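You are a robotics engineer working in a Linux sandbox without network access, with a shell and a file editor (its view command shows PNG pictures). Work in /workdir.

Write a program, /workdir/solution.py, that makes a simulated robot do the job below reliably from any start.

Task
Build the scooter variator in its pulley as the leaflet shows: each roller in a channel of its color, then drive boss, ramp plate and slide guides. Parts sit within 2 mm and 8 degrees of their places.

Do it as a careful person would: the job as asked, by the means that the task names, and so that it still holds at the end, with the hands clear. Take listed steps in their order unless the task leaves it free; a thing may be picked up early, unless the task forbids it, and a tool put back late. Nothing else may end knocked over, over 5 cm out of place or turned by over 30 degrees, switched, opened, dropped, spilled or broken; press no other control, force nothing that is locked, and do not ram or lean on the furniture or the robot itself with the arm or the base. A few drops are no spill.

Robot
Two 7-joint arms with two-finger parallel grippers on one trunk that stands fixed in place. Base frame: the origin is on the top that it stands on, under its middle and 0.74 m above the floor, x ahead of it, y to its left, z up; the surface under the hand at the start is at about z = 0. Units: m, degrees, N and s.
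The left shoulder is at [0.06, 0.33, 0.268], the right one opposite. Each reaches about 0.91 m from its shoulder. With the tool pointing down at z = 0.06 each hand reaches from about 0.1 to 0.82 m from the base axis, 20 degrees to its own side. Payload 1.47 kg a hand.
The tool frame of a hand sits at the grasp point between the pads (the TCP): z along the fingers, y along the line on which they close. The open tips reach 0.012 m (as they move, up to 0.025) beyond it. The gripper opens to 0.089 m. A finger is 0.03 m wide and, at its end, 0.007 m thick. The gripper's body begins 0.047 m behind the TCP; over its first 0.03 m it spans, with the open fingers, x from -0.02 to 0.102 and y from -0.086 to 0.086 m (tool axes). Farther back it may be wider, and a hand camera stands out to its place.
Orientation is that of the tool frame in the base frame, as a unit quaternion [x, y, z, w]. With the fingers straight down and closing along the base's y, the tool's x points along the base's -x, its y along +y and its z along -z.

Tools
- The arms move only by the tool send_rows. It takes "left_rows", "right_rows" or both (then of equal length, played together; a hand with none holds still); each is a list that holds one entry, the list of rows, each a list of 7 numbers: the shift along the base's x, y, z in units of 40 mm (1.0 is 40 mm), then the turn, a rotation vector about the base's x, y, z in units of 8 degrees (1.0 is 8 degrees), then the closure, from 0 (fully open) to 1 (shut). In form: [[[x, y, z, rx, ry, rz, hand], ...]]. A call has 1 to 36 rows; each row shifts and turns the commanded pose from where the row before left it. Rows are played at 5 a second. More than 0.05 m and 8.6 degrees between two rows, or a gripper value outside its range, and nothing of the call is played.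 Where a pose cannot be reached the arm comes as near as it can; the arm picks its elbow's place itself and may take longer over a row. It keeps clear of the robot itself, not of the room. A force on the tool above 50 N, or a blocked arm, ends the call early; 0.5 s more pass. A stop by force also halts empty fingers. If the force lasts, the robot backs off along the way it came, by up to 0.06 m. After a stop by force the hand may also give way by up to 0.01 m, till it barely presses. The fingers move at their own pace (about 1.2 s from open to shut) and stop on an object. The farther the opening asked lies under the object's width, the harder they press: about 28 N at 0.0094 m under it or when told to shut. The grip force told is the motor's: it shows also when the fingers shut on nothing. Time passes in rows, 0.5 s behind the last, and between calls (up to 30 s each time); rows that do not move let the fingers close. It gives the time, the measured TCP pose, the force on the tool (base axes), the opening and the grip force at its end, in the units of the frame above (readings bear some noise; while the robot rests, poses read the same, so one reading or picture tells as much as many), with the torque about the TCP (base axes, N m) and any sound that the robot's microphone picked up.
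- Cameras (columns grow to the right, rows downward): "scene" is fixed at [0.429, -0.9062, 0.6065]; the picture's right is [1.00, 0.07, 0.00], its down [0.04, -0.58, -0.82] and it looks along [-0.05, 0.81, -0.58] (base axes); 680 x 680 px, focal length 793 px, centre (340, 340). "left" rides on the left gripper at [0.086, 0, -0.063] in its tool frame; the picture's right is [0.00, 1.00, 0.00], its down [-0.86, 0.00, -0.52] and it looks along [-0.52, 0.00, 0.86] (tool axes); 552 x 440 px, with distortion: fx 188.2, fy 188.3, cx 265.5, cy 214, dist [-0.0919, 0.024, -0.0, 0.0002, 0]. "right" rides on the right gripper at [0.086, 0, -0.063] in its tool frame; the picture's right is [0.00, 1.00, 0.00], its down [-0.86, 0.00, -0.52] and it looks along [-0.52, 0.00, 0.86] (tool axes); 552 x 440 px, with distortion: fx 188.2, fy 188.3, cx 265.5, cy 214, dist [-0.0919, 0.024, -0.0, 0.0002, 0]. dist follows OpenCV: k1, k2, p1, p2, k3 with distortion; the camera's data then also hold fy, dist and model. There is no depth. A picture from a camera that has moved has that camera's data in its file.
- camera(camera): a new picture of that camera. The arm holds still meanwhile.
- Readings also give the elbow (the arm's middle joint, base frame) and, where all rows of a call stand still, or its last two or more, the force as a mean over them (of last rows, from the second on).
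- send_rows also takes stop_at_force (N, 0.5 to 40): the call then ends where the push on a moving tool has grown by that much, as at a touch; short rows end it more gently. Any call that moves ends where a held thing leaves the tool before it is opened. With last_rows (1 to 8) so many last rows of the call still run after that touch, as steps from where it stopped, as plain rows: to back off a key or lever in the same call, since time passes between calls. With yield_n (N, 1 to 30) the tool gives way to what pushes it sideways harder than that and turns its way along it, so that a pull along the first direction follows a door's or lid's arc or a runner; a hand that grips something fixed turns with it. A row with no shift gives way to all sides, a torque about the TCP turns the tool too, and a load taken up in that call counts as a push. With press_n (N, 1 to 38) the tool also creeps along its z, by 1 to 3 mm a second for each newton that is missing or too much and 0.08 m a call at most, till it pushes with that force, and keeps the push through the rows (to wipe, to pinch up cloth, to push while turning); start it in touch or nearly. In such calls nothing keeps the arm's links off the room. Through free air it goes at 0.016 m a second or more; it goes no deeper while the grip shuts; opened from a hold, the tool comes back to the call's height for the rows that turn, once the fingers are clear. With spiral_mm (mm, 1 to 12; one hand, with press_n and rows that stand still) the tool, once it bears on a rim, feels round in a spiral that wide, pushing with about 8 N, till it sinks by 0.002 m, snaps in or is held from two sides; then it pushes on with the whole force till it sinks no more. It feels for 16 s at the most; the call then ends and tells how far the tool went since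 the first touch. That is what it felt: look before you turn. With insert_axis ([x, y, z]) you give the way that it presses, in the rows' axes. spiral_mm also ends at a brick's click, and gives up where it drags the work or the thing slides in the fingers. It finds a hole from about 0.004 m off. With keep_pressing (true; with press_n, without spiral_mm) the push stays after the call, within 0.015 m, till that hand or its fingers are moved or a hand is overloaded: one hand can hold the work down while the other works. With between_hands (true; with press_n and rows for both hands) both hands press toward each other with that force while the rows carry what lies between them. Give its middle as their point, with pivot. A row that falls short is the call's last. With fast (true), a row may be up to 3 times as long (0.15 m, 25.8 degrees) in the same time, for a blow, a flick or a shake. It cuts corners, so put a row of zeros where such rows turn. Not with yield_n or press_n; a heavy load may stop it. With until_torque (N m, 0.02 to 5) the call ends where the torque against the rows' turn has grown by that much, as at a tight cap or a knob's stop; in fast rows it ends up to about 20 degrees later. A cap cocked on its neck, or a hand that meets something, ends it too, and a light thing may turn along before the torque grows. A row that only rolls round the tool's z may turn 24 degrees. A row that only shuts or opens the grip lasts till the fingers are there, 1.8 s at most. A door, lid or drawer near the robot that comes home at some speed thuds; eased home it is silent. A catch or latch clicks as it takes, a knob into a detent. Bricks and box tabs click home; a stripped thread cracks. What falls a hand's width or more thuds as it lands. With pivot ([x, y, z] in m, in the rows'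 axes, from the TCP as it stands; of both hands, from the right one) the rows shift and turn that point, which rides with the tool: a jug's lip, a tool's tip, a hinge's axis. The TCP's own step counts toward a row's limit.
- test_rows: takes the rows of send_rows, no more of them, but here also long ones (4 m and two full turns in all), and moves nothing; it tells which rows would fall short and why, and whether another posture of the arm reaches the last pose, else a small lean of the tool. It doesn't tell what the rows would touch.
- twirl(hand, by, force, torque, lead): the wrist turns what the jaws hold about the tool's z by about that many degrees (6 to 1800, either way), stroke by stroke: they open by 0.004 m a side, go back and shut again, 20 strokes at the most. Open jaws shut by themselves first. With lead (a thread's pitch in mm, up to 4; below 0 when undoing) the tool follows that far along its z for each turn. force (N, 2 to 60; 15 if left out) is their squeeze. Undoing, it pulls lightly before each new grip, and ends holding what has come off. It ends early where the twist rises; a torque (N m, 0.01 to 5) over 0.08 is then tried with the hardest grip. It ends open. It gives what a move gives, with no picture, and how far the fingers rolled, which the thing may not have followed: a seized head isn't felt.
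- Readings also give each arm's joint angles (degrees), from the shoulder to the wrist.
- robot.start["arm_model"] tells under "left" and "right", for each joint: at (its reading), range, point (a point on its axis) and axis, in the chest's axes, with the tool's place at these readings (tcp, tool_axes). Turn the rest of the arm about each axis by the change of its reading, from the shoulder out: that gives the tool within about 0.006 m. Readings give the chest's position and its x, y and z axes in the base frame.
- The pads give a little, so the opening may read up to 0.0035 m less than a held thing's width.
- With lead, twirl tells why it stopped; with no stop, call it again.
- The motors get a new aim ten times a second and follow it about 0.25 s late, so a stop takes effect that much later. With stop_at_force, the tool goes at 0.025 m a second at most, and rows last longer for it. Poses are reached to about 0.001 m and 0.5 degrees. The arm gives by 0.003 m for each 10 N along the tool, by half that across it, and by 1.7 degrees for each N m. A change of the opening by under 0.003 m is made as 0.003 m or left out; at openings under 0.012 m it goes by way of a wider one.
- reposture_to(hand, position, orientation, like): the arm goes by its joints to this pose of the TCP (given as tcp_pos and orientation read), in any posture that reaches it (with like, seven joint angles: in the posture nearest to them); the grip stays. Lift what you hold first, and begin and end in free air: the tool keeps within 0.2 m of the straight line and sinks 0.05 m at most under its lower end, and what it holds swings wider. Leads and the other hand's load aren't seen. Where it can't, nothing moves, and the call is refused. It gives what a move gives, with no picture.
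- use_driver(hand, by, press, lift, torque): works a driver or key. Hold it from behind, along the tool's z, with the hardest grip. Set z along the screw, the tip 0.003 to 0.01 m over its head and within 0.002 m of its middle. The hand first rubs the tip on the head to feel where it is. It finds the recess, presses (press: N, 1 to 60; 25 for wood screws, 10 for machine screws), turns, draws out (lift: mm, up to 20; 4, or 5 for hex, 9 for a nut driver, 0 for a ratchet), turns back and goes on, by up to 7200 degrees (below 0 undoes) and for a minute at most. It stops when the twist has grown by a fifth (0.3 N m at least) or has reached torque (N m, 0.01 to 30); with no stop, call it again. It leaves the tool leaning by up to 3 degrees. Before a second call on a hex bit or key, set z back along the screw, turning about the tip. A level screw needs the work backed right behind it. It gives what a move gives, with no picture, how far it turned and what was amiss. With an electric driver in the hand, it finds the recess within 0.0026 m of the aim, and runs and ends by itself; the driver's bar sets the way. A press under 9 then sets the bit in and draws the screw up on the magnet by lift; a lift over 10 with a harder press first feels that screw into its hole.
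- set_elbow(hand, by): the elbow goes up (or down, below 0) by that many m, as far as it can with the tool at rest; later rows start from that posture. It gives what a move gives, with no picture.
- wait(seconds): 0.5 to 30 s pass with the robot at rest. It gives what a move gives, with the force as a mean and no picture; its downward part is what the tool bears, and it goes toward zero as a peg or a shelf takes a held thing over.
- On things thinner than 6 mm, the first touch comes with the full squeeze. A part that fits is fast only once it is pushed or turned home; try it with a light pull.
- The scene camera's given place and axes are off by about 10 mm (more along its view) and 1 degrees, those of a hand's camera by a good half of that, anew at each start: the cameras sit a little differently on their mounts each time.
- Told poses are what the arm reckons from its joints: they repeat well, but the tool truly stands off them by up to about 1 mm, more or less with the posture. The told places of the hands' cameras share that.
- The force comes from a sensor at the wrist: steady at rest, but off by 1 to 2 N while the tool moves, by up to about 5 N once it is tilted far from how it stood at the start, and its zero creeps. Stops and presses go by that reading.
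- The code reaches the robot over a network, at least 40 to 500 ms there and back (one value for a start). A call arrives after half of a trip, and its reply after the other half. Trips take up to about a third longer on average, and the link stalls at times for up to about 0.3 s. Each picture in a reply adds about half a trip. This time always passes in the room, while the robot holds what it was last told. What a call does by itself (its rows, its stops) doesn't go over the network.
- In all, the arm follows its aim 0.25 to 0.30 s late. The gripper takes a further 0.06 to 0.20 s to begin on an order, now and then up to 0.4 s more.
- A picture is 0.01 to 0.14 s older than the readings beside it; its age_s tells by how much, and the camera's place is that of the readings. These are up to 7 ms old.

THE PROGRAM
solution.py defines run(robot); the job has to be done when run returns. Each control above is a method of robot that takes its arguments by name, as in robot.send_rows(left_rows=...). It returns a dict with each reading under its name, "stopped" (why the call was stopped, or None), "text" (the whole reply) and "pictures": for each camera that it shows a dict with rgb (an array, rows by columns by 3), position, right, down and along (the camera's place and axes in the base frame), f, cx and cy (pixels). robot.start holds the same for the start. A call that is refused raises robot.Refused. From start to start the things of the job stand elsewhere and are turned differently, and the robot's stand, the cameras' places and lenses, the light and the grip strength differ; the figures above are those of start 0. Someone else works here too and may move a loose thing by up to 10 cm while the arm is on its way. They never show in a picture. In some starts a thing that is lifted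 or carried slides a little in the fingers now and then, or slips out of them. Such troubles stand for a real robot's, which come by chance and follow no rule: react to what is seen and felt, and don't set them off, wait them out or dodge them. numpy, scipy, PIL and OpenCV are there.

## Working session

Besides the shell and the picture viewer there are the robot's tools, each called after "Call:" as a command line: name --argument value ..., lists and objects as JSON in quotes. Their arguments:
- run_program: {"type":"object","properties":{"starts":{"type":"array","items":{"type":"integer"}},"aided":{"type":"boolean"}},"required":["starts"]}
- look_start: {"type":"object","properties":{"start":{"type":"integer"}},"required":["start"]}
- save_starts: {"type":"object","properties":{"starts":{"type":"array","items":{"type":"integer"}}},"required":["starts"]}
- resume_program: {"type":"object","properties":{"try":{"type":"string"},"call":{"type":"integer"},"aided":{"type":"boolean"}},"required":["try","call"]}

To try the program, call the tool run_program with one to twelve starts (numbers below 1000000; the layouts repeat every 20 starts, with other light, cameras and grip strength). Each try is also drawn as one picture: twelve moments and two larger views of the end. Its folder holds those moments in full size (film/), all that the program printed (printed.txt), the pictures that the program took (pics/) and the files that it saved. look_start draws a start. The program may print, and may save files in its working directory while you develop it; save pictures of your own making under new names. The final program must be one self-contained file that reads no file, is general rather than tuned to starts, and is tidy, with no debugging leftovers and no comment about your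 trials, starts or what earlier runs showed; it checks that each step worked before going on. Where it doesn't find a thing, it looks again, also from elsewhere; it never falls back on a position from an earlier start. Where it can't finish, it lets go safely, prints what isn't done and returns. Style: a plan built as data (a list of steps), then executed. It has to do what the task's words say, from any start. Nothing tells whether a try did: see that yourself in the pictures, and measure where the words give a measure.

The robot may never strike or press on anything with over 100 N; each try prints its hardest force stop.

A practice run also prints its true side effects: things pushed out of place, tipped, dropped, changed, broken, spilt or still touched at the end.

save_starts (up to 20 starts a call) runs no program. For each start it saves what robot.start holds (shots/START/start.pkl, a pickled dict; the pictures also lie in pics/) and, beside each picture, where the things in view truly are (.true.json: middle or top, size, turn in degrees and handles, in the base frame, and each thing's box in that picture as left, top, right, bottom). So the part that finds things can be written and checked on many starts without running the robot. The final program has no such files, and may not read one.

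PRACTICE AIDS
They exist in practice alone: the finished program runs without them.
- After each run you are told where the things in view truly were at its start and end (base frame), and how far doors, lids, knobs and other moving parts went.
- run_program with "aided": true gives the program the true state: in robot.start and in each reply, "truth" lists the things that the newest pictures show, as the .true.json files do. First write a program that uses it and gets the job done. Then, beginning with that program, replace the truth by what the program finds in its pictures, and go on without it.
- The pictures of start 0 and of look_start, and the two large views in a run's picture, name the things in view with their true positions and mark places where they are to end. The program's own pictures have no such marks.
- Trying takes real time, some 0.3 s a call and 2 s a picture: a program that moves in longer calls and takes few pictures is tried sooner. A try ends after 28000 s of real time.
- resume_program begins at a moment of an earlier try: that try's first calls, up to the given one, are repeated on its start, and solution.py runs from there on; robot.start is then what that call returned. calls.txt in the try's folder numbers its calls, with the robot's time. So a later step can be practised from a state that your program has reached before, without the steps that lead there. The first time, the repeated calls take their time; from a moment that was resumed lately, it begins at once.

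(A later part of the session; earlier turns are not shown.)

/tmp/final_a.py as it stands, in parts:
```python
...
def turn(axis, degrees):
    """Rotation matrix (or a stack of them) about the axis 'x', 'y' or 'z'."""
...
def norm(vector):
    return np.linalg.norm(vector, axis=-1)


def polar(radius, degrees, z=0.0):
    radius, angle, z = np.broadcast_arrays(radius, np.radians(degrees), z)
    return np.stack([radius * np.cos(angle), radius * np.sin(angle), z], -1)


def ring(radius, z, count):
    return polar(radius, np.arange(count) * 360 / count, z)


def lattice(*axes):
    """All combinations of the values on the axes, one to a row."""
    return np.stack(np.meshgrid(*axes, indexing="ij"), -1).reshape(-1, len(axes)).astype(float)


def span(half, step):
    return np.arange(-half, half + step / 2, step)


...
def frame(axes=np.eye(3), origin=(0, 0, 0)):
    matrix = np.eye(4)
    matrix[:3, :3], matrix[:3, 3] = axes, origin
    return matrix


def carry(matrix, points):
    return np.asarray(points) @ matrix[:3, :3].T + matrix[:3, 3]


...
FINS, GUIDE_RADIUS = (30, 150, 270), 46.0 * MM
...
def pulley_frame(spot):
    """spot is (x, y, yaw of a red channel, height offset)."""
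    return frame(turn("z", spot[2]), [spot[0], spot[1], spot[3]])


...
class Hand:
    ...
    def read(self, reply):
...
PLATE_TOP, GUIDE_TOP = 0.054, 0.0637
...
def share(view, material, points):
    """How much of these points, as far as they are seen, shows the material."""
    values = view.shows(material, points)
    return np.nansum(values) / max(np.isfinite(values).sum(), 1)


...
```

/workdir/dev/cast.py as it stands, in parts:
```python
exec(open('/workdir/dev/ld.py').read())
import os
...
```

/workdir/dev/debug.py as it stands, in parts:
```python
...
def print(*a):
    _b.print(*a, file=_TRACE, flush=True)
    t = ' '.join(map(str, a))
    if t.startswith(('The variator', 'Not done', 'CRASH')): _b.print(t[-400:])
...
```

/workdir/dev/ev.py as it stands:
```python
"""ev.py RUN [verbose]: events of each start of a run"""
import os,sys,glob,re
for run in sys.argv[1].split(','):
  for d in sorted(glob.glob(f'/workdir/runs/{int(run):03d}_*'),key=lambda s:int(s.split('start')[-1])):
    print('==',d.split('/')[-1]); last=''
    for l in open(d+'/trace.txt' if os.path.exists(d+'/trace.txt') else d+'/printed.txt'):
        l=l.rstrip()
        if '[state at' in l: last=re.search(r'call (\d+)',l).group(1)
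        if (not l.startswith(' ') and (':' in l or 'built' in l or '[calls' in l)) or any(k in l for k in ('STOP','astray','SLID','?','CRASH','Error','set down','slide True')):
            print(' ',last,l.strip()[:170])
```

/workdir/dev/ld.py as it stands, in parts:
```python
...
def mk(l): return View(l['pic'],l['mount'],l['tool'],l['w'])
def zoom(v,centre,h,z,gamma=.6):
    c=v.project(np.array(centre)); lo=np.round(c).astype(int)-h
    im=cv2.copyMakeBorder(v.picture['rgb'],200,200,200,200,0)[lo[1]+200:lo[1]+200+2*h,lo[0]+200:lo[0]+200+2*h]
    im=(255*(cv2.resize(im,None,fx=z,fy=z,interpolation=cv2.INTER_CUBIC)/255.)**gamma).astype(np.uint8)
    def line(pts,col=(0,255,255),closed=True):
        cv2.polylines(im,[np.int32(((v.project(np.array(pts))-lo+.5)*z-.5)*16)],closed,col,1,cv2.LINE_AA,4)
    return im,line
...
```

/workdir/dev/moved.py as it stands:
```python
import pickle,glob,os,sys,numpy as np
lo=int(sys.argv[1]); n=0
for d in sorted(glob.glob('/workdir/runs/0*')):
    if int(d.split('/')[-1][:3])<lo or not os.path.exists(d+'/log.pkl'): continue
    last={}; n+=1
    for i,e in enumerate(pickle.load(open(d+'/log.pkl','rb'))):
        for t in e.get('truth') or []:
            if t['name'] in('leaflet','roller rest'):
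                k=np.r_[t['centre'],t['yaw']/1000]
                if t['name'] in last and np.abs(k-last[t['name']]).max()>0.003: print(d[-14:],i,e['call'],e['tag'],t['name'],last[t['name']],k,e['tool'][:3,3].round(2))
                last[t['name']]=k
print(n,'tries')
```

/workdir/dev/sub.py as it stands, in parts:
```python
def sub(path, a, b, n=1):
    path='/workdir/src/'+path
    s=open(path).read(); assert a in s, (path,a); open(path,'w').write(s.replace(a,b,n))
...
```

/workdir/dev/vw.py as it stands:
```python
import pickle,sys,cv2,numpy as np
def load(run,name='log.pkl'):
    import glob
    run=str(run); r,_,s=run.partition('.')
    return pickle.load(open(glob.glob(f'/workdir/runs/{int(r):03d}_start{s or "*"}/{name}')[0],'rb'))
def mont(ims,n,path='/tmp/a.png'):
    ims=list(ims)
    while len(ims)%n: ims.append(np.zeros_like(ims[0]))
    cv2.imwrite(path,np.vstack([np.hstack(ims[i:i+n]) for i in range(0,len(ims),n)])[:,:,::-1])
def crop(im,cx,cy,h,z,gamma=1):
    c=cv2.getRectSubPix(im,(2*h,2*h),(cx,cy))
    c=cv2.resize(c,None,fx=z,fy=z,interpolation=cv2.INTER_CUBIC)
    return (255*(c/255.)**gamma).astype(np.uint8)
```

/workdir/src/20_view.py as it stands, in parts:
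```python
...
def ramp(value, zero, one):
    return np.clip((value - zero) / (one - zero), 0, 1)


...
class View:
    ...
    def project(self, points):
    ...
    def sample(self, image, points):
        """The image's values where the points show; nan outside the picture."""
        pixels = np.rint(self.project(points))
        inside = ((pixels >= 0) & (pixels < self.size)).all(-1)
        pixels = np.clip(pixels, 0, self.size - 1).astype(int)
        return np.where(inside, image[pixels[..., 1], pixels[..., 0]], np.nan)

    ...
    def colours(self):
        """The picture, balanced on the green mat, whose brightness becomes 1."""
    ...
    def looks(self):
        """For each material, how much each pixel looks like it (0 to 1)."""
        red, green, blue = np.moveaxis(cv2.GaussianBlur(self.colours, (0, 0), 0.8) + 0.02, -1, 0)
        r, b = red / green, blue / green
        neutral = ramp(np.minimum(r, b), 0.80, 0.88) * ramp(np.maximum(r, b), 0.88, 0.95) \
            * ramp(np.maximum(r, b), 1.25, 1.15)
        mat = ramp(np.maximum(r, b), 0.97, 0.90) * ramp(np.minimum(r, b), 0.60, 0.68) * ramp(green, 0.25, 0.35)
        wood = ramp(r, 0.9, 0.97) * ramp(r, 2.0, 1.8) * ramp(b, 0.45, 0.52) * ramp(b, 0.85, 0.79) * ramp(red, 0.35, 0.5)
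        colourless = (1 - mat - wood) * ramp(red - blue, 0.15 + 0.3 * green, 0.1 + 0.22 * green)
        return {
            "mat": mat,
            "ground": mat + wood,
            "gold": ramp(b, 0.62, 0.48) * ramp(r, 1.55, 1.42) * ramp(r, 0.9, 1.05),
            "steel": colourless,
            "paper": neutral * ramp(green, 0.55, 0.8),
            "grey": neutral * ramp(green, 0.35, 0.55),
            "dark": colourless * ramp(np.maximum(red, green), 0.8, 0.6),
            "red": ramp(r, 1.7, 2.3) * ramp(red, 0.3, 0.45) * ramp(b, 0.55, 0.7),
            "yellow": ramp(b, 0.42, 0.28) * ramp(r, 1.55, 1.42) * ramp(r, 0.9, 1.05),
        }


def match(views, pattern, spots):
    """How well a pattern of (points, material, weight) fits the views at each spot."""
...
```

Call:
run_program --starts '[100,110,111,112,113,114,115,116,117,118,119,5010]' --aided true

```text
start 100: the program ran to its end; ended at 754 s after 464 calls; force stops 0; side effects: none; picture: runs/060_start100/film.png
truly, at the start (base frame, m): red roller middle [0.218, 0.021, 0.02], turned -48.0 degrees; yellow roller middle [0.253, -0.018, 0.02], turned -48.0 degrees; red roller middle [0.288, -0.056, 0.02], turned -48.0 degrees; yellow roller middle [0.258, 0.057, 0.02], turned -48.0 degrees; red roller middle [0.293, 0.019, 0.02], turned -48.0 degrees; yellow roller middle [0.328, -0.02, 0.02], turned -48.0 degrees; drive boss middle [0.48, -0.143, 0.025], turned 144.0 degrees; ramp plate middle [0.562, -0.293, 0.01], turned -159.0 degrees; slide guide middle [0.22, -0.14, 0.008], turned 153.0 degrees; slide guide middle [0.261, -0.301, 0.008], turned 139.0 degrees; slide guide middle [0.463, -0.434, 0.008], turned -175.0 degrees; leaflet middle [0.622, -0.009, 0.133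], turned -44.0 degrees; roller rest middle [0.273, 0.0, 0.007], turned -48.0 degrees; variator pulley middle [0.357, -0.209, 0.035], turned -45.0 degrees
truly, at the end (base frame, m): drive boss middle [0.356, -0.208, 0.041], turned 131.0 degrees; ramp plate middle [0.356, -0.208, 0.055], turned -163.0 degrees; slide guide middle [0.325, -0.242, 0.056], turned -133.0 degrees; slide guide middle [0.401, -0.219, 0.056], turned -13.0 degrees; slide guide middle [0.343, -0.164, 0.056], turned 107.0 degrees; variator pulley middle [0.356, -0.208, 0.035], turned -43.0 degrees; roller rest middle [0.273, 0.0, 0.007], turned -48.0 degrees; leaflet middle [0.622, -0.009, 0.133], turned -44.0 degrees
The variator is built.

start 110: the program ran to its end; ended at 743 s after 479 calls; force stops 0; side effects: none; picture: runs/060_start110/film.png
truly, at the start (base frame, m): red roller middle [0.316, 0.417, 0.02], turned -106.0 degrees; yellow roller middle [0.302, 0.367, 0.02], turned -106.0 degrees; red roller middle [0.287, 0.317, 0.02], turned -106.0 degrees; yellow roller middle [0.368, 0.402, 0.02], turned -106.0 degrees; red roller middle [0.354, 0.352, 0.02], turned -106.0 degrees; yellow roller middle [0.339, 0.302, 0.02], turned -106.0 degrees; drive boss middle [0.421, 0.181, 0.025], turned 178.0 degrees; ramp plate middle [0.385, -0.177, 0.01], turned 11.0 degrees; slide guide middle [0.398, 0.047, 0.008], turned -16.0 degrees; slide guide middle [0.162, -0.129, 0.008], turned -151.0 degrees; slide guide middle [0.313, 0.028, 0.008], turned -66.0 degrees; variator pulley middle [0.305, 0.15, 0.035], turned -90.0 degrees; leaflet middle [0.617, 0.094, 0.133], turned -89.0 degrees; roller rest middle [0.327, 0.359, 0.007], turned -106.0 degrees
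truly, at the end (base frame, m): drive boss middle [0.305, 0.151, 0.041], turned -179.0 degrees; ramp plate middle [0.305, 0.151, 0.055], turned 33.0 degrees; slide guide middle [0.33, 0.112, 0.056], turned -58.0 degrees; slide guide middle [0.259, 0.148, 0.056], turned -177.0 degrees; slide guide middle [0.326, 0.191, 0.056], turned 63.0 degrees; variator pulley middle [0.305, 0.15, 0.035], turned -87.0 degrees; roller rest middle [0.327, 0.359, 0.007], turned -106.0 degrees; leaflet middle [0.617, 0.094, 0.133], turned -89.0 degrees
The variator is built.

start 111: the program ran to its end; ended at 917 s after 549 calls; force stops 0; side effects: none; picture: runs/060_start111/film.png
truly, at the start (base frame, m): red roller middle [0.252, 0.398, 0.02], turned -63.0 degrees; yellow roller middle [0.275, 0.352, 0.02], turned -63.0 degrees; red roller middle [0.299, 0.306, 0.02], turned -63.0 degrees; yellow roller middle [0.3, 0.423, 0.02], turned -63.0 degrees; red roller middle [0.323, 0.376, 0.02], turned -63.0 degrees; yellow roller middle [0.347, 0.33, 0.02], turned -63.0 degrees; drive boss middle [0.099, -0.034, 0.025], turned -3.0 degrees; ramp plate middle [0.307, -0.105, 0.01], turned -23.0 degrees; slide guide middle [0.169, 0.038, 0.008], turned 47.0 degrees; slide guide middle [0.342, 0.112, 0.008], turned -127.0 degrees; leaflet middle [0.505, 0.051, 0.133], turned -88.0 degrees; roller rest middle [0.3, 0.364, 0.007], turned -63.0 degrees; variator pulley middle [0.205, 0.15, 0.035], turned -90.0 degrees
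truly, at the end (base frame, m): drive boss middle [0.205, 0.151, 0.041], turned 31.0 degrees; ramp plate middle [0.205, 0.15, 0.055], turned 34.0 degrees; slide guide middle [0.225, 0.192, 0.056], turned 64.0 degrees; slide guide middle [0.231, 0.112, 0.056], turned -57.0 degrees; slide guide middle [0.159, 0.147, 0.056], turned -176.0 degrees; variator pulley middle [0.205, 0.151, 0.035], turned -86.0 degrees; leaflet middle [0.505, 0.051, 0.133], turned -88.0 degrees; roller rest middle [0.3, 0.364, 0.007], turned -63.0 degrees
The variator is built.

start 112: the program ran to its end; ended at 803 s after 478 calls; force stops 0; side effects: none; picture: runs/060_start112/film.png
truly, at the start (base frame, m): red roller middle [0.326, 0.402, 0.02], turned -104.0 degrees; yellow roller middle [0.314, 0.351, 0.02], turned -104.0 degrees; red roller middle [0.302, 0.301, 0.02], turned -104.0 degrees; yellow roller middle [0.379, 0.389, 0.02], turned -104.0 degrees; red roller middle [0.367, 0.339, 0.02], turned -104.0 degrees; yellow roller middle [0.354, 0.288, 0.02], turned -104.0 degrees; drive boss middle [0.133, 0.14, 0.025], turned -92.0 degrees; ramp plate middle [0.334, -0.219, 0.01], turned 81.0 degrees; slide guide middle [0.22, -0.129, 0.008], turned 152.0 degrees; slide guide middle [0.393, 0.006, 0.008], turned 150.0 degrees; slide guide middle [0.352, -0.12, 0.008], turned 85.0 degrees; leaflet middle [0.592, 0.076, 0.133], turned -83.0 degrees; roller rest middle [0.34, 0.344, 0.007], turned -104.0 degrees; variator pulley middle [0.255, 0.1, 0.035], turned -90.0 degrees
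truly, at the end (base frame, m): red roller middle [0.255, 0.071, 0.036], turned 92.0 degrees; yellow roller middle [0.23, 0.084, 0.036], turned -149.0 degrees; red roller middle [0.279, 0.115, 0.036], turned -148.0 degrees; yellow roller middle [0.253, 0.129, 0.036], turned -88.0 degrees; red roller middle [0.229, 0.114, 0.036], turned 153.0 degrees; yellow roller middle [0.28, 0.086, 0.036], turned 152.0 degrees; drive boss middle [0.254, 0.1, 0.041], turned -121.0 degrees; ramp plate middle [0.254, 0.1, 0.055], turned 152.0 degrees; slide guide middle [0.278, 0.061, 0.056], turned -58.0 degrees; slide guide middle [0.276, 0.14, 0.056], turned 62.0 degrees; slide guide middle [0.209, 0.098, 0.056], turned -178.0 degrees; variator pulley middle [0.254, 0.1, 0.035], turned -88.0 degrees; leaflet middle [0.592, 0.076, 0.133], turned -83.0 degrees; roller rest middle [0.34, 0.344, 0.007], turned -104.0 degrees
The variator is built.

start 113: the program ran to its end; ended at 674 s after 482 calls; force stops 0; side effects: none; picture: runs/060_start113/film.png
truly, at the start (base frame, m): red roller middle [0.072, -0.144, 0.02], turned -53.0 degrees; yellow roller middle [0.104, -0.185, 0.02], turned -53.0 degrees; red roller middle [0.135, -0.226, 0.02], turned -53.0 degrees; yellow roller middle [0.115, -0.111, 0.02], turned -53.0 degrees; red roller middle [0.147, -0.152, 0.02], turned -53.0 degrees; yellow roller middle [0.178, -0.194, 0.02], turned -53.0 degrees; drive boss middle [0.526, -0.246, 0.025], turned -26.0 degrees; ramp plate middle [0.522, -0.407, 0.01], turned -7.0 degrees; slide guide middle [0.489, -0.522, 0.008], turned -81.0 degrees; slide guide middle [0.275, -0.449, 0.008], turned 172.0 degrees; slide guide middle [0.328, -0.574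, 0.008], turned -160.0 degrees; leaflet middle [0.614, -0.107, 0.133], turned -50.0 degrees; variator pulley middle [0.357, -0.279, 0.035], turned -45.0 degrees
truly, at the end (base frame, m): red roller middle [0.329, -0.287, 0.036], turned 17.0 degrees; yellow roller middle [0.385, -0.27, 0.036], turned 17.0 degrees; red roller middle [0.378, -0.299, 0.036], turned 138.0 degrees; yellow roller middle [0.336, -0.259, 0.036], turned -43.0 degrees; red roller middle [0.364, -0.251, 0.036], turned -103.0 degrees; yellow roller middle [0.351, -0.307, 0.036], turned -105.0 degrees; drive boss middle [0.357, -0.278, 0.041], turned -39.0 degrees; ramp plate middle [0.357, -0.278, 0.055], turned -43.0 degrees; slide guide middle [0.326, -0.312, 0.056], turned -133.0 degrees; slide guide middle [0.344, -0.234, 0.056], turned 107.0 degrees; slide guide middle [0.402, -0.289, 0.056], turned -13.0 degrees; variator pulley middle [0.357, -0.279, 0.035], turned -43.0 degrees; leaflet middle [0.614, -0.107, 0.133], turned -50.0 degrees; roller rest middle [0.125, -0.169, 0.007], turned -53.0 degrees
The variator is built.

start 114: the program ran to its end; ended at 790 s after 532 calls; force stops 0; side effects: none; picture: runs/060_start114/film.png
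truly, at the start (base frame, m): red roller middle [0.258, 0.365, 0.02], turned -92.0 degrees; yellow roller middle [0.256, 0.313, 0.02], turned -92.0 degrees; red roller middle [0.254, 0.261, 0.02], turned -92.0 degrees; yellow roller middle [0.312, 0.363, 0.02], turned -92.0 degrees; red roller middle [0.31, 0.311, 0.02], turned -92.0 degrees; yellow roller middle [0.308, 0.259, 0.02], turned -92.0 degrees; drive boss middle [0.381, 0.125, 0.025], turned -104.0 degrees; ramp plate middle [0.32, -0.097, 0.01], turned 93.0 degrees; slide guide middle [0.113, 0.084, 0.008], turned -56.0 degrees; slide guide middle [0.06, -0.148, 0.008], turned -26.0 degrees; slide guide middle [0.2, -0.214, 0.008], turned -42.0 degrees; leaflet middle [0.586, 0.082, 0.133], turned -94.0 degrees; variator pulley middle [0.255, 0.1, 0.035], turned -90.0 degrees; roller rest middle [0.283, 0.312, 0.007], turned -92.0 degrees
truly, at the end (base frame, m): drive boss middle [0.255, 0.099, 0.041], turned -100.0 degrees; ramp plate middle [0.255, 0.099, 0.055], turned 154.0 degrees; slide guide middle [0.274, 0.141, 0.056], turned 64.0 degrees; slide guide middle [0.28, 0.062, 0.056], turned -55.0 degrees; slide guide middle [0.209, 0.096, 0.056], turned -176.0 degrees; variator pulley middle [0.254, 0.1, 0.035], turned -86.0 degrees; roller rest middle [0.283, 0.312, 0.007], turned -92.0 degrees; leaflet middle [0.586, 0.082, 0.133], turned -94.0 degrees
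The variator is built.

start 115: the program ran to its end; ended at 762 s after 540 calls; force stops 0; side effects: none; picture: runs/060_start115/film.png
truly, at the start (base frame, m): red roller middle [0.284, 0.355, 0.02], turned -61.0 degrees; yellow roller middle [0.31, 0.309, 0.02], turned -61.0 degrees; red roller middle [0.335, 0.264, 0.02], turned -61.0 degrees; yellow roller middle [0.332, 0.381, 0.02], turned -61.0 degrees; red roller middle [0.357, 0.336, 0.02], turned -61.0 degrees; yellow roller middle [0.383, 0.29, 0.02], turned -61.0 degrees; drive boss middle [0.149, -0.189, 0.025], turned -147.0 degrees; ramp plate middle [0.278, -0.038, 0.01], turned 109.0 degrees; slide guide middle [0.237, -0.145, 0.008], turned 89.0 degrees; slide guide middle [0.177, 0.032, 0.008], turned -179.0 degrees; slide guide middle [0.28, -0.149, 0.008], turned 108.0 degrees; leaflet middle [0.577, 0.092, 0.133], turned -90.0 degrees; roller rest middle [0.334, 0.322, 0.007], turned -61.0 degrees; variator pulley middle [0.255, 0.15, 0.035], turned -90.0 degrees
truly, at the end (base frame, m): drive boss middle [0.256, 0.15, 0.041], turned -119.0 degrees; ramp plate middle [0.256, 0.15, 0.055], turned 148.0 degrees; slide guide middle [0.279, 0.189, 0.056], turned 58.0 degrees; slide guide middle [0.278, 0.109, 0.056], turned -61.0 degrees; slide guide middle [0.21, 0.152, 0.056], turned 178.0 degrees; variator pulley middle [0.256, 0.15, 0.035], turned -92.0 degrees; roller rest middle [0.334, 0.322, 0.007], turned -61.0 degrees; leaflet middle [0.577, 0.092, 0.133], turned -90.0 degrees
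The variator is built.

start 116: the program ran to its end; ended at 714 s after 513 calls; force stops 0; side effects: none; picture: runs/060_start116/film.png
truly, at the start (base frame, m): red roller middle [0.114, -0.082, 0.02], turned -66.0 degrees; yellow roller middle [0.136, -0.129, 0.02], turned -66.0 degrees; red roller middle [0.157, -0.177, 0.02], turned -66.0 degrees; yellow roller middle [0.164, -0.06, 0.02], turned -66.0 degrees; red roller middle [0.185, -0.107, 0.02], turned -66.0 degrees; yellow roller middle [0.206, -0.155, 0.02], turned -66.0 degrees; drive boss middle [0.488, -0.675, 0.025], turned -176.0 degrees; ramp plate middle [0.489, -0.41, 0.01], turned 128.0 degrees; slide guide middle [0.217, -0.38, 0.008], turned 33.0 degrees; slide guide middle [0.633, -0.332, 0.008], turned 172.0 degrees; slide guide middle [0.633, -0.465, 0.008], turned -128.0 degrees; leaflet middle [0.461, -0.1, 0.133], turned -48.0 degrees; variator pulley middle [0.357, -0.279, 0.035], turned -45.0 degrees; roller rest middle [0.161, -0.119, 0.007], turned -66.0 degrees
truly, at the end (base frame, m): red roller middle [0.377, -0.3, 0.036], turned -45.0 degrees; yellow roller middle [0.385, -0.272, 0.036], turned -164.0 degrees; yellow roller middle [0.336, -0.259, 0.036], turned 135.0 degrees; red roller middle [0.364, -0.252, 0.036], turned -105.0 degrees; yellow roller middle [0.349, -0.308, 0.036], turned -105.0 degrees; drive boss middle [0.357, -0.279, 0.041], turned -132.0 degrees; ramp plate middle [0.356, -0.28, 0.055], turned -165.0 degrees; slide guide middle [0.401, -0.292, 0.056], turned -15.0 degrees; slide guide middle [0.324, -0.312, 0.056], turned -135.0 degrees; slide guide middle [0.344, -0.235, 0.056], turned 105.0 degrees; variator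 pulley middle [0.357, -0.28, 0.035], turned -45.0 degrees; leaflet middle [0.461, -0.1, 0.133], turned -48.0 degrees; roller rest middle [0.161, -0.119, 0.007], turned -66.0 degrees
The variator is built.

start 117: the program ran to its end; ended at 728 s after 523 calls; force stops 0; side effects: none; picture: runs/060_start117/film.png
truly, at the start (base frame, m): red roller middle [0.305, 0.338, 0.02], turned -103.0 degrees; yellow roller middle [0.294, 0.287, 0.02], turned -103.0 degrees; red roller middle [0.283, 0.237, 0.02], turned -103.0 degrees; yellow roller middle [0.358, 0.327, 0.02], turned -103.0 degrees; red roller middle [0.347, 0.276, 0.02], turned -103.0 degrees; yellow roller middle [0.335, 0.225, 0.02], turned -103.0 degrees; drive boss middle [0.108, -0.015, 0.025], turned -167.0 degrees; ramp plate middle [0.325, -0.235, 0.01], turned 173.0 degrees; slide guide middle [0.358, 0.128, 0.008], turned -71.0 degrees; slide guide middle [0.247, -0.086, 0.008], turned -92.0 degrees; slide guide middle [0.372, -0.14, 0.008], turned -138.0 degrees; leaflet middle [0.526, 0.033, 0.133], turned -92.0 degrees; roller rest middle [0.32, 0.281, 0.007], turned -103.0 degrees; variator pulley middle [0.205, 0.1, 0.035], turned -90.0 degrees
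truly, at the end (base frame, m): drive boss middle [0.206, 0.1, 0.041], turned -139.0 degrees; ramp plate middle [0.206, 0.1, 0.055], turned 145.0 degrees; slide guide middle [0.226, 0.058, 0.056], turned -65.0 degrees; slide guide middle [0.232, 0.138, 0.056], turned 56.0 degrees; slide guide middle [0.159, 0.103, 0.056], turned 176.0 degrees; variator pulley middle [0.206, 0.1, 0.035], turned -94.0 degrees; roller rest middle [0.32, 0.281, 0.007], turned -103.0 degrees; leaflet middle [0.526, 0.033, 0.133], turned -92.0 degrees
The variator is built.

start 118: the program ran to its end; ended at 1175 s after 748 calls; force stops 0; side effects: none; picture: runs/060_start118/film.png
truly, at the start (base frame, m): red roller middle [0.257, 0.387, 0.02], turned -100.0 degrees; yellow roller middle [0.248, 0.336, 0.02], turned -100.0 degrees; red roller middle [0.24, 0.285, 0.02], turned -100.0 degrees; yellow roller middle [0.31, 0.378, 0.02], turned -100.0 degrees; red roller middle [0.302, 0.327, 0.02], turned -100.0 degrees; yellow roller middle [0.293, 0.275, 0.02], turned -100.0 degrees; drive boss middle [0.088, 0.147, 0.025], turned -54.0 degrees; ramp plate middle [0.147, -0.168, 0.01], turned 143.0 degrees; slide guide middle [0.128, -0.021, 0.008], turned -84.0 degrees; slide guide middle [0.327, -0.091, 0.008], turned 155.0 degrees; slide guide middle [0.354, -0.027, 0.008], turned -171.0 degrees; leaflet middle [0.517, -0.001, 0.133], turned -84.0 degrees; variator pulley middle [0.205, 0.1, 0.035], turned -90.0 degrees; roller rest middle [0.275, 0.331, 0.007], turned -100.0 degrees
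truly, at the end (base frame, m): drive boss middle [0.205, 0.1, 0.041], turned -53.0 degrees; ramp plate middle [0.205, 0.1, 0.055], turned 151.0 degrees; slide guide middle [0.228, 0.061, 0.056], turned -59.0 degrees; slide guide middle [0.227, 0.14, 0.056], turned 61.0 degrees; slide guide middle [0.159, 0.099, 0.056], turned -180.0 degrees; variator pulley middle [0.205, 0.1, 0.035], turned -89.0 degrees; leaflet middle [0.517, -0.001, 0.133], turned -84.0 degrees; roller rest middle [0.275, 0.331, 0.007], turned -100.0 degrees
The variator is built.

start 119: the program ran to its end; ended at 841 s after 487 calls; force stops 0; side effects: none; picture: runs/060_start119/film.png
truly, at the start (base frame, m): red roller middle [0.552, 0.34, 0.02], turned -159.0 degrees; yellow roller middle [0.503, 0.322, 0.02], turned -159.0 degrees; red roller middle [0.455, 0.303, 0.02], turned -159.0 degrees; yellow roller middle [0.571, 0.29, 0.02], turned -159.0 degrees; red roller middle [0.523, 0.271, 0.02], turned -159.0 degrees; yellow roller middle [0.474, 0.253, 0.02], turned -159.0 degrees; drive boss middle [0.243, -0.056, 0.025], turned 83.0 degrees; ramp plate middle [0.248, 0.099, 0.01], turned 37.0 degrees; slide guide middle [0.044, 0.11, 0.008], turned 164.0 degrees; slide guide middle [0.422, 0.11, 0.008], turned 81.0 degrees; slide guide middle [0.148, -0.014, 0.008], turned 168.0 degrees; roller rest middle [0.512, 0.296, 0.007], turned -159.0 degrees; leaflet middle [0.64, 0.069, 0.133], turned -136.0 degrees; variator pulley middle [0.357, 0.209, 0.035], turned -135.0 degrees
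truly, at the end (base frame, m): drive boss middle [0.358, 0.208, 0.041], turned 129.0 degrees; ramp plate middle [0.357, 0.208, 0.055], turned 107.0 degrees; slide guide middle [0.401, 0.222, 0.056], turned 17.0 degrees; slide guide middle [0.324, 0.239, 0.056], turned 137.0 degrees; slide guide middle [0.347, 0.163, 0.056], turned -103.0 degrees; variator pulley middle [0.357, 0.208, 0.035], turned -133.0 degrees; roller rest middle [0.512, 0.296, 0.007], turned -159.0 degrees; leaflet middle [0.64, 0.069, 0.133], turned -136.0 degrees
The variator is built.

start 5010: the program ran to its end; ended at 634 s after 463 calls; force stops 0; side effects: none; picture: runs/060_start5010/film.png
truly, at the start (base frame, m): red roller middle [0.316, 0.417, 0.02], turned -106.0 degrees; yellow roller middle [0.302, 0.367, 0.02], turned -106.0 degrees; red roller middle [0.287, 0.317, 0.02], turned -106.0 degrees; yellow roller middle [0.368, 0.402, 0.02], turned -106.0 degrees; red roller middle [0.354, 0.352, 0.02], turned -106.0 degrees; yellow roller middle [0.339, 0.302, 0.02], turned -106.0 degrees; drive boss middle [0.421, 0.181, 0.025], turned 178.0 degrees; ramp plate middle [0.385, -0.177, 0.01], turned 11.0 degrees; slide guide middle [0.398, 0.046, 0.008], turned -16.0 degrees; slide guide middle [0.162, -0.129, 0.008], turned -151.0 degrees; slide guide middle [0.313, 0.028, 0.008], turned -66.0 degrees; roller rest middle [0.328, 0.359, 0.007], turned -106.0 degrees; leaflet middle [0.617, 0.094, 0.133], turned -89.0 degrees; variator pulley middle [0.305, 0.15, 0.035], turned -90.0 degrees
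truly, at the end (base frame, m): drive boss middle [0.304, 0.151, 0.041], turned 178.0 degrees; ramp plate middle [0.304, 0.15, 0.055], turned 30.0 degrees; slide guide middle [0.328, 0.19, 0.056], turned 59.0 degrees; slide guide middle [0.327, 0.111, 0.056], turned -60.0 degrees; slide guide middle [0.258, 0.151, 0.056], turned 180.0 degrees; variator pulley middle [0.305, 0.15, 0.035], turned -91.0 degrees; roller rest middle [0.328, 0.359, 0.007], turned -106.0 degrees; leaflet middle [0.617, 0.094, 0.133], turned -89.0 degrees
The variator is built.
```

```bash
cd /workdir; python3 dev/ev.py 60 | grep -v 'built\|\[calls' | cut -c1-130; python3 dev/moved.py 60; cat > dev/margins.py <<'P'
"""margins.py RUNS: how near the checks came to their limits"""
import sys,glob,re,numpy as np
T=''.join(open(f).read() for r in sys.argv[1].split(',') for f in glob.glob(f'/workdir/runs/{int(r):03d}_*/trace.txt'))
def show(name,pat,q=(0,5,50,95,100)):
    v=np.array([float(x) for x in re.findall(pat,T,re.M)]); print(name,len(v),np.percentile(v,q).round(2) if len(v) else '')
show('first leaflet',r'first look \[.*?\] (\S+)'); show('first pulley',r'first look .*\] (\S+)$')
show('calib agreeing',r'calibrated .*\] (\S+) \d$'); show('see pulley',r'^    pulley .*\] (\S+)$')
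show('examined misfit',r'examined .* (\S+)$'); show('again misfit',r'again \[.*?\] (\S+)')
show('plate in hand',r'^    plate (\d+) '); show('plate sits',r'plate sits (\d+)'); show('notch',r'notch (\d+)')
P
python3 dev/margins.py 60
```

```text
== 060_start100
== 060_start110
  137 [pic 25 seat_straight] held [-1.  -0.5  2.4] tilt 90 SLID
  234 boss? 0.062962964 0.65185183
  340 [call 361 STOP] stopped in row 16 (left hand): the held thing left the tool; the commanded pose is now the measured one
  340 slide guide at 150 degrees: the slide guide slipped out of the fingers
== 060_start111
  204 yellow roller at 300 degrees: the yellow roller is not where it was seen
  242 boss? 0.036036037 0.509009
  278 ramp plate: the ramp plate has moved
  384 astray slide guide [39.8 23.  51.7]
== 060_start112
== 060_start113
  55 [pic 20 seat_straight] held [-2.2  0.4 -0.5] tilt 90 SLID
  252 boss? 0.086956516 0.7217391
== 060_start114
  274 boss? 0.09352518 0.6151079
  307 ramp plate: the ramp plate has moved
  307 boss? 0.076271184 0.5805085
== 060_start115
  97 set down [  0.39    0.411   0.032 210.      0.   ] [-0.3 -0.1 -0.3]
  121 [pic 23 seat_straight] held [-0.2 -0.1  2.2] tilt 91 SLID
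  153 roller? [0.69 0.82 0.  ]
  184 [call 203 STOP] stopped in row 5 (left hand): the held thing left the tool; the commanded pose is now the measured one
  184 yellow roller at 180 degrees: the yellow roller slipped out of the fingers
  242 [call 261 STOP] stopped in row 13 (left hand): the held thing left the tool; the commanded pose is now the measured one
  242 yellow roller at 300 degrees: the yellow roller slipped out of the fingers
  302 set down [  0.159  -0.1     0.054 180.    -24.   ] [ 0.2 -0.2 -0.3]
  328 boss? 0.07913669 0.733813
== 060_start116
  85 red roller at 240 degrees: the red roller has moved
  113 set down [  0.147   0.076   0.032 240.      0.   ] [ 0.6 -0.3  0.1]
  269 boss? 0.10852713 0.8062016
  430 set down [  0.337  -0.497   0.031 150.    -24.   ] [ 0.2  0.2 -0.2]
== 060_start117
  232 drive boss: the drive boss has moved
  232 boss on pulley? [-0.   2.2 37. ] [15. 18.] 19
== 060_start118
  322 astray slide guide [-39.8  23.   51.7]
  378 slide guide at 30 degrees: the fingers missed the slide guide
  378 astray slide guide [-39.8  23.   51.7]
  403 slide guide at 30 degrees: the fingers missed the slide guide
  423 astray slide guide [-39.8  23.   51.7]
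  475 slide guide at 150 degrees: the fingers missed the slide guide
  475 astray slide guide [-39.8  23.   51.7]
  512 slide guide at 150 degrees: the fingers missed the slide guide
  538 slide guide at 150 degrees: the slide guide has moved
  538 astray slide guide [-39.8  23.   51.7]
  578 slide guide at 270 degrees: the fingers missed the slide guide
  578 astray slide guide [-39.8  23.   51.7]
  615 slide guide at 270 degrees: the fingers missed the slide guide
== 060_start119
  222 boss? 0.09913793 0.7413793
  290 slide True, again
== 060_start5010
  232 boss? 0.10833334 0.8208334
  263 ramp plate: the ramp plate has moved
  263 boss? 0.10245901 0.8155737
12 tries
first leaflet 12 [2.11 2.14 2.55 2.81 2.89]
first pulley 12 [3.2  3.38 3.68 3.93 4.08]
calib agreeing 20 [ 47.   48.9  94.  109.  112.8]
see pulley 295 [ 11.   25.7  61.  132.3 141. ]
examined misfit 147 [0.01 0.02 0.07 0.16 0.3 ]
again misfit 145 [0.   0.01 0.05 0.36 1.  ]
plate in hand 26 [32.   35.5  47.   54.75 56.  ]
plate sits 12 [73.   74.1  78.5  81.35 83.  ]
notch 36 [20.   20.75 29.5  73.75 78.  ]
```

```bash
cd /workdir; awk '/state at call 322/,/state at call 423/' runs/060_start118/trace.txt | grep -v 'hypoth\|hovers\|tilted' | cut -c1-190 | head -70; echo; awk '/state at call 384/,0' runs/060_start111/trace.txt | grep 'guide [0-9]\|astray\|review\]' | cut -c1-190 | head -12
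```

```text
    [state at call 322, cpu 51]
    choices [(2.5, [0.16, -0.15], 'left', True), (-1.0, [0.16, -0.15], 'right', False), (-1.6, [0.16, -0.15], 'left', False)]
    [pic 49 examine]
    [pic 50 examine]
    examined [ 152.8 -172.     3.2] 0.2 [ 148.1 -168.5   -3. ] 53.0 up [0. 0. 1.] 0.075
    choices [(4.1, [0.15, -0.17], 'left', True), (0.2, [0.15, -0.17], 'left', False), (-0.7, [0.15, -0.17], 'right', False)]
    [pic 51 pick]
    again [ 0.1  0.2 -1.7] 0.123 grasp [53.  0.] 0.032 0.046
    gripped 0.0319 [ 0.  -0.7  1.1] [-0.4 -0.4  0.8]
    [pic 52 seat_plate] held [ 0.4  0.6 -0.3] tilt 0
    pulley [ 1.24 -0.07  0.18 -0.25] 33.0
    plate 54 -0.31 [-0.  -0.8  0. ] 71.2
    stopped 13.4 [-0.4 -0.1 -1.4]
    down [ 0.4 -0.   0.2 -0.3 -0. ] [-0.6 -0.1 -1.4]
    [pic 53 seat_plate] held [ 0.3 -0.2 -0.1] tilt 0
    pulley [ 0.15 -0.39 -0.12  0.53] 39.0
    plate 54 -0.25 [0. 0. 0.] 45.4
    [pic 54 review] plate r1.0 z55 tilt0 yaw0;
    pulley [ 0.08 -0.21  0.02 -0.53] 60.0
    [pic 55 guide_sits]
    [pic 56 guide_sits]
    guide 150 [10. 10.] [2.8]
    astray slide guide [-39.8  23.   51.7]
slide guide at 30 degrees
    [state at call 378, cpu 59]
    stray grasp [-39.8  23.   81.6] [-1.  0.] 0.017 0.031 738
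    gripped 0.0024 [ 0.4  0.2 -0.4] [-0.6  0.9  1.2]
slide guide at 30 degrees: the fingers missed the slide guide
    [pic 57 free_hand]
    [pic 58 review] plate r1.0 z55 tilt0 yaw0;
    pulley [ 0.11  0.03  0.22 -0.13] 59.0
    [pic 59 guide_sits]
    [pic 60 guide_sits]
    guide 150 [10. 10.] [2.9]
    astray slide guide [-39.8  23.   51.7]
slide guide at 30 degrees
    [state at call 403, cpu 60]
    stray grasp [-39.8  23.   81.6] [-181.    0.] 0.017 0.031 730
    gripped 0.0033 [ 0.3 -0.2 -1.5] [-0.6  0.3  0.8]
slide guide at 30 degrees: the fingers missed the slide guide
    [pic 61 free_hand]
    [pic 62 review] plate r1.0 z55 tilt0 yaw0;
    pulley [-0.09 -0.06  0.55 -0.09] 59.0
    plate sits 73 [[0.67, -1.1], [-1.12, -0.31], [0.46, 0.84]]
slide guide at 30 degrees
    [state at call 423, cpu 61]

    [pic 70 review] plate r1.0 z55 tilt0 yaw0; guide r45.6 z56 tilt0 yaw0; guide r47.1 z56 tilt0 yaw0;
    guide 30 [ 0.9 -0.7] [2.6]
    guide 150 [-0.6  1.1] [1.3]
    astray slide guide [39.8 23.  51.7]
    [pic 75 review] plate r1.0 z55 tilt0 yaw0; guide r45.6 z56 tilt0 yaw0; guide r47.1 z56 tilt0 yaw0;
    guide 30 [ 0.9 -0.4] [1.7]
    guide 150 [0.  0.3] [0.5]
    [pic 84 review] plate r1.0 z55 tilt0 yaw0; guide r45.6 z56 tilt0 yaw0; guide r46.9 z56 tilt0 yaw-1; guide r46.2 z56 tilt0 yaw0;
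    guide 30 [0.5 0. ] [0.9]
    guide 150 [ 0.7 -0. ] [1.5]
    guide 270 [0.5 0.1] [0.4]
```

```bash
cd /workdir; cat > /tmp/p.py <<'P'
exec(open('/workdir/dev/ld.py').read())
L=load('60.118')
ims=[];ms=[]
for i in (54,55,58,62):
    l=L[i]; v=mk(l); spot=L[i+1]['pulley']
    im,line=zoom(v,[*spot[:2],0.05],105,2,1.0); ims.append(im)
    seat=pulley_frame(spot)@frame(turn('z',150)); pts=carry(seat,lattice(GUIDE_RADIUS + span(0.004, 0.002), [-0.007, 0.007], [PLATE_TOP]))
    line(pts[::2],closed=False); line(pts[1::2],closed=False)
    px=np.rint(v.project(pts)).astype(int); print(v.colours[px[:,1],px[:,0]].mean(0).round(2), v.picture['rgb'][px[:,1],px[:,0]].mean(0).round())
    v.picture=dict(v.picture); v.picture['rgb']=np.uint8(255*np.dstack([v.looks['gold'],v.looks['gold'],v.looks['dark'].clip(0,1)])); ms.append(zoom(v,[*spot[:2],0.05],105,2,1.0)[0])
mont(ims+ms,4)
P
python3 /tmp/p.py
```

```text
[2.03 1.94 1.1 ] [236. 221. 124.]
[1.75 1.48 0.68] [208. 174.  80.]
[2.04 1.96 1.15] [240. 227. 132.]
[0.87 0.72 0.32] [98. 79. 35.]
```

View /tmp/a.png

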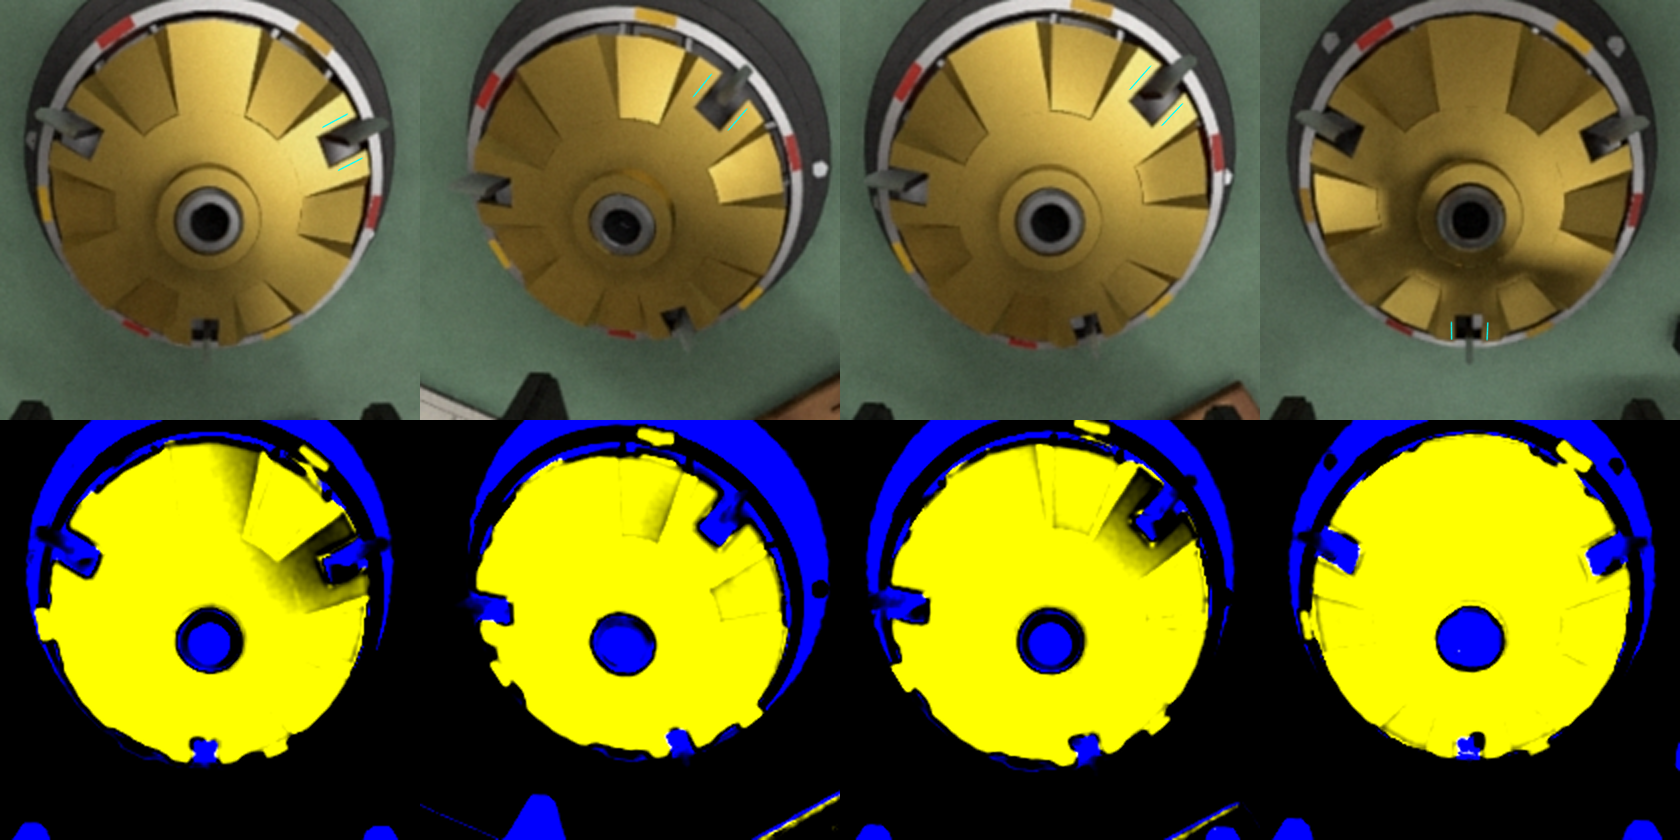

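```bash
cd /workdir; python3 - <<'P'
exec(open('/workdir/dev/sub.py').read())
sub('20_view.py','''        return {
            "mat": mat,''','''        glare = ramp(green, 1.4, 1.7) * ramp(red - blue, 0.45, 0.65)
        return {
            "mat": mat,''')
sub('20_view.py','''"gold": ramp(b, 0.62, 0.48) * ramp(r, 1.55, 1.42)''','''"gold": np.maximum(ramp(b, 0.62, 0.48), glare) * ramp(r, 1.55, 1.42)''')
P
cat > dev/checks.py <<'P'
exec(open('/workdir/dev/ld.py').read())
import os
N=[];B=[];G=[];C=[];RO=[]
for d in sorted(glob.glob('/workdir/runs/0*')):
    n=int(d.split('/')[-1][:3])
    if n<int(sys.argv[1]) or not os.path.exists(d+'/log.pkl'): continue
    L=pickle.load(open(d+'/log.pkl','rb'))
    for i,l in enumerate(L[:-1]):
        if l['tag']!='review' or not l['truth']: continue
        v=mk(l); spot=L[i+1]['pulley']; F=np.linalg.inv(pulley_frame(spot))
        T=[(t['name'],carry(F,t['centre']),t) for t in l['truth']]
        plate=any(nm=='ramp plate' and norm(c[:2])<0.004 and c[2]<0.06 for nm,c,t in T)
        C.append((plate,share(v,"gold",carry(pulley_frame(spot),ring(0.036,PLATE_TOP,36))),d[-12:],i))
        if plate:
            for a in FINS:
                seat=pulley_frame(spot)@frame(turn('z',a)); pts=carry(seat,lattice(GUIDE_RADIUS + span(0.004, 0.002), [-0.007, 0.007], [PLATE_TOP]))
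                there=any(nm=='slide guide' and norm((c-polar(GUIDE_RADIUS,a))[:2])<0.004 for nm,c,t in T)
                near=any(nm=='slide guide' and norm(c[:2])<0.07 and norm((c-polar(GUIDE_RADIUS,a))[:2])<0.03 for nm,c,t in T)
                if there or not near: N.append((there,share(v,'gold',pts),share(v,'dark',pts),d[-12:],i))
        elif not any(nm=='ramp plate' and norm(c[:2])<0.1 for nm,c,t in T):
            there=any(nm=='drive boss' and norm(c[:2])<0.004 and c[2]<0.045 for nm,c,t in T)
            near=any(nm=='drive boss' and norm(c[:2])<0.07 for nm,c,t in T)
            hole, end = (np.median(v.sample(v.colours[..., 1], carry(pulley_frame(spot), ring(radius, 0.066, 16)))) for radius in (0.003, 0.0078))
            B.append((1 if there else 2 if near else 0,hole,end,end-2*hole,d[-12:],i))
q=(0,1,10,50,90,99,100)
for name,X,cols in (('notch gold,dark',N,(1,2)),('boss hole,end,diff',B,(1,2,3)),('covered',C,(1,))):
    for cls in sorted({x[0] for x in X}):
        Y=[x for x in X if x[0]==cls]
        for c in cols: print(name,cls,len(Y),np.percentile([y[c] for y in Y],q).round(2),min(Y,key=lambda y:y[c])[-2:],max(Y,key=lambda y:y[c])[-2:])
P
python3 dev/checks.py 38
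python3 - <<'P'
import glob,re,numpy as np
A=[]
for f in glob.glob('/workdir/runs/0[3-6]*/trace.txt'):
    if int(f.split('/')[-2][:3])<38: continue
    z=None
    for l in open(f):
        if 'review]' in l: z=[int(x) for x in re.findall(r'guide r\S+ z(\d+)',l)]
        m=re.match(r'    guide (\d+) \[(.*?)\] \[(.*?)\]',l)
        if m and z: 
            ab=[float(x) for x in m[2].split()]; asd=[float(x) for x in m[3].split()]
            if asd: A.append((max(z),max(map(abs,ab)),min(asd),max(asd),f.split('/')[-2]))
good=[a for a in A if a[0]==56]
print(len(good),[np.percentile([a[k] for a in good],(0,1,10,50,90,99,100)).round(1) for k in (1,2,3)])
print(sorted([a for a in good if a[3]>2.1],key=lambda a:-a[3])[:10])
print([a[:4] for a in A if a[0]>56 and (a[3]>2 or a[1]>2.5)][:30])
P
```

```text
notch gold,dark False 438 [0.47 0.55 0.75 0.95 1.   1.   1.  ] ('/043_start29', 91) ('/038_start25', 70)
notch gold,dark False 438 [0.   0.   0.   0.   0.   0.   0.01] ('/038_start25', 70) ('/043_start29', 91)
notch gold,dark True 393 [0.   0.   0.   0.   0.18 0.29 0.5 ] ('/038_start25', 75) ('/053_start43', 58)
notch gold,dark True 393 [0.51 0.68 0.9  1.   1.   1.   1.  ] ('/043_start29', 105) ('/038_start25', 75)
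boss hole,end,diff 0 482 [0.01 0.03 0.05 0.12 0.22 0.28 0.3 ] ('/045_start40', 48) ('/050_start47', 30)
boss hole,end,diff 0 482 [0.06 0.07 0.11 0.19 0.3  0.35 0.36] ('060_start118', 16) ('/039_start22', 32)
boss hole,end,diff 0 482 [-0.31 -0.24 -0.14 -0.04  0.06  0.12  0.14] ('060_start119', 36) ('/042_start28', 41)
boss hole,end,diff 1 71 [0.02 0.02 0.04 0.07 0.1  0.11 0.11] ('/038_start28', 44) ('/042_start23', 64)
boss hole,end,diff 1 71 [0.45 0.45 0.58 0.77 0.87 1.05 1.22] ('/038_start28', 44) ('/039_start37', 41)
boss hole,end,diff 1 71 [0.39 0.4  0.43 0.61 0.73 0.93 1.18] ('/043_start32', 72) ('/039_start37', 41)
boss hole,end,diff 2 28 [0.03 0.03 0.08 0.53 1.06 1.3  1.35] ('/042_start28', 62) ('/042_start32', 47)
boss hole,end,diff 2 28 [0.2  0.2  0.26 0.6  0.9  0.96 0.97] ('/042_start28', 63) ('/042_start33', 47)
boss hole,end,diff 2 28 [-1.8  -1.71 -1.23 -0.46  0.18  0.39  0.42] ('/042_start32', 47) ('/042_start22', 61)
covered False 609 [0.06 0.08 0.11 0.14 0.19 0.19 1.  ] ('060_start115', 11) ('/041_start29', 63)
covered True 277 [0.94 0.97 0.99 1.   1.   1.   1.  ] ('/045_start41', 160) ('/038_start25', 70)
388 [array([ 0. ,  0. ,  0.2,  0.5,  1. ,  3.2, 10. ]), array([-0.1, -0. ,  0.4,  0.9,  1.5,  2.2, 10. ]), array([-0.1, -0. ,  0.4,  0.9,  1.5,  2.2, 10. ])]
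[(56, 10.0, 10.0, 10.0, '060_start118'), (56, 10.0, 10.0, 10.0, '060_start118'), (56, 0.9, 2.6, 2.6, '060_start111'), (56, 10.0, 2.3, 2.3, '060_start118'), (56, 1.2, 2.2, 2.2, '039_start33')]
[(59, 10.0, -2.9, -2.9)]
```

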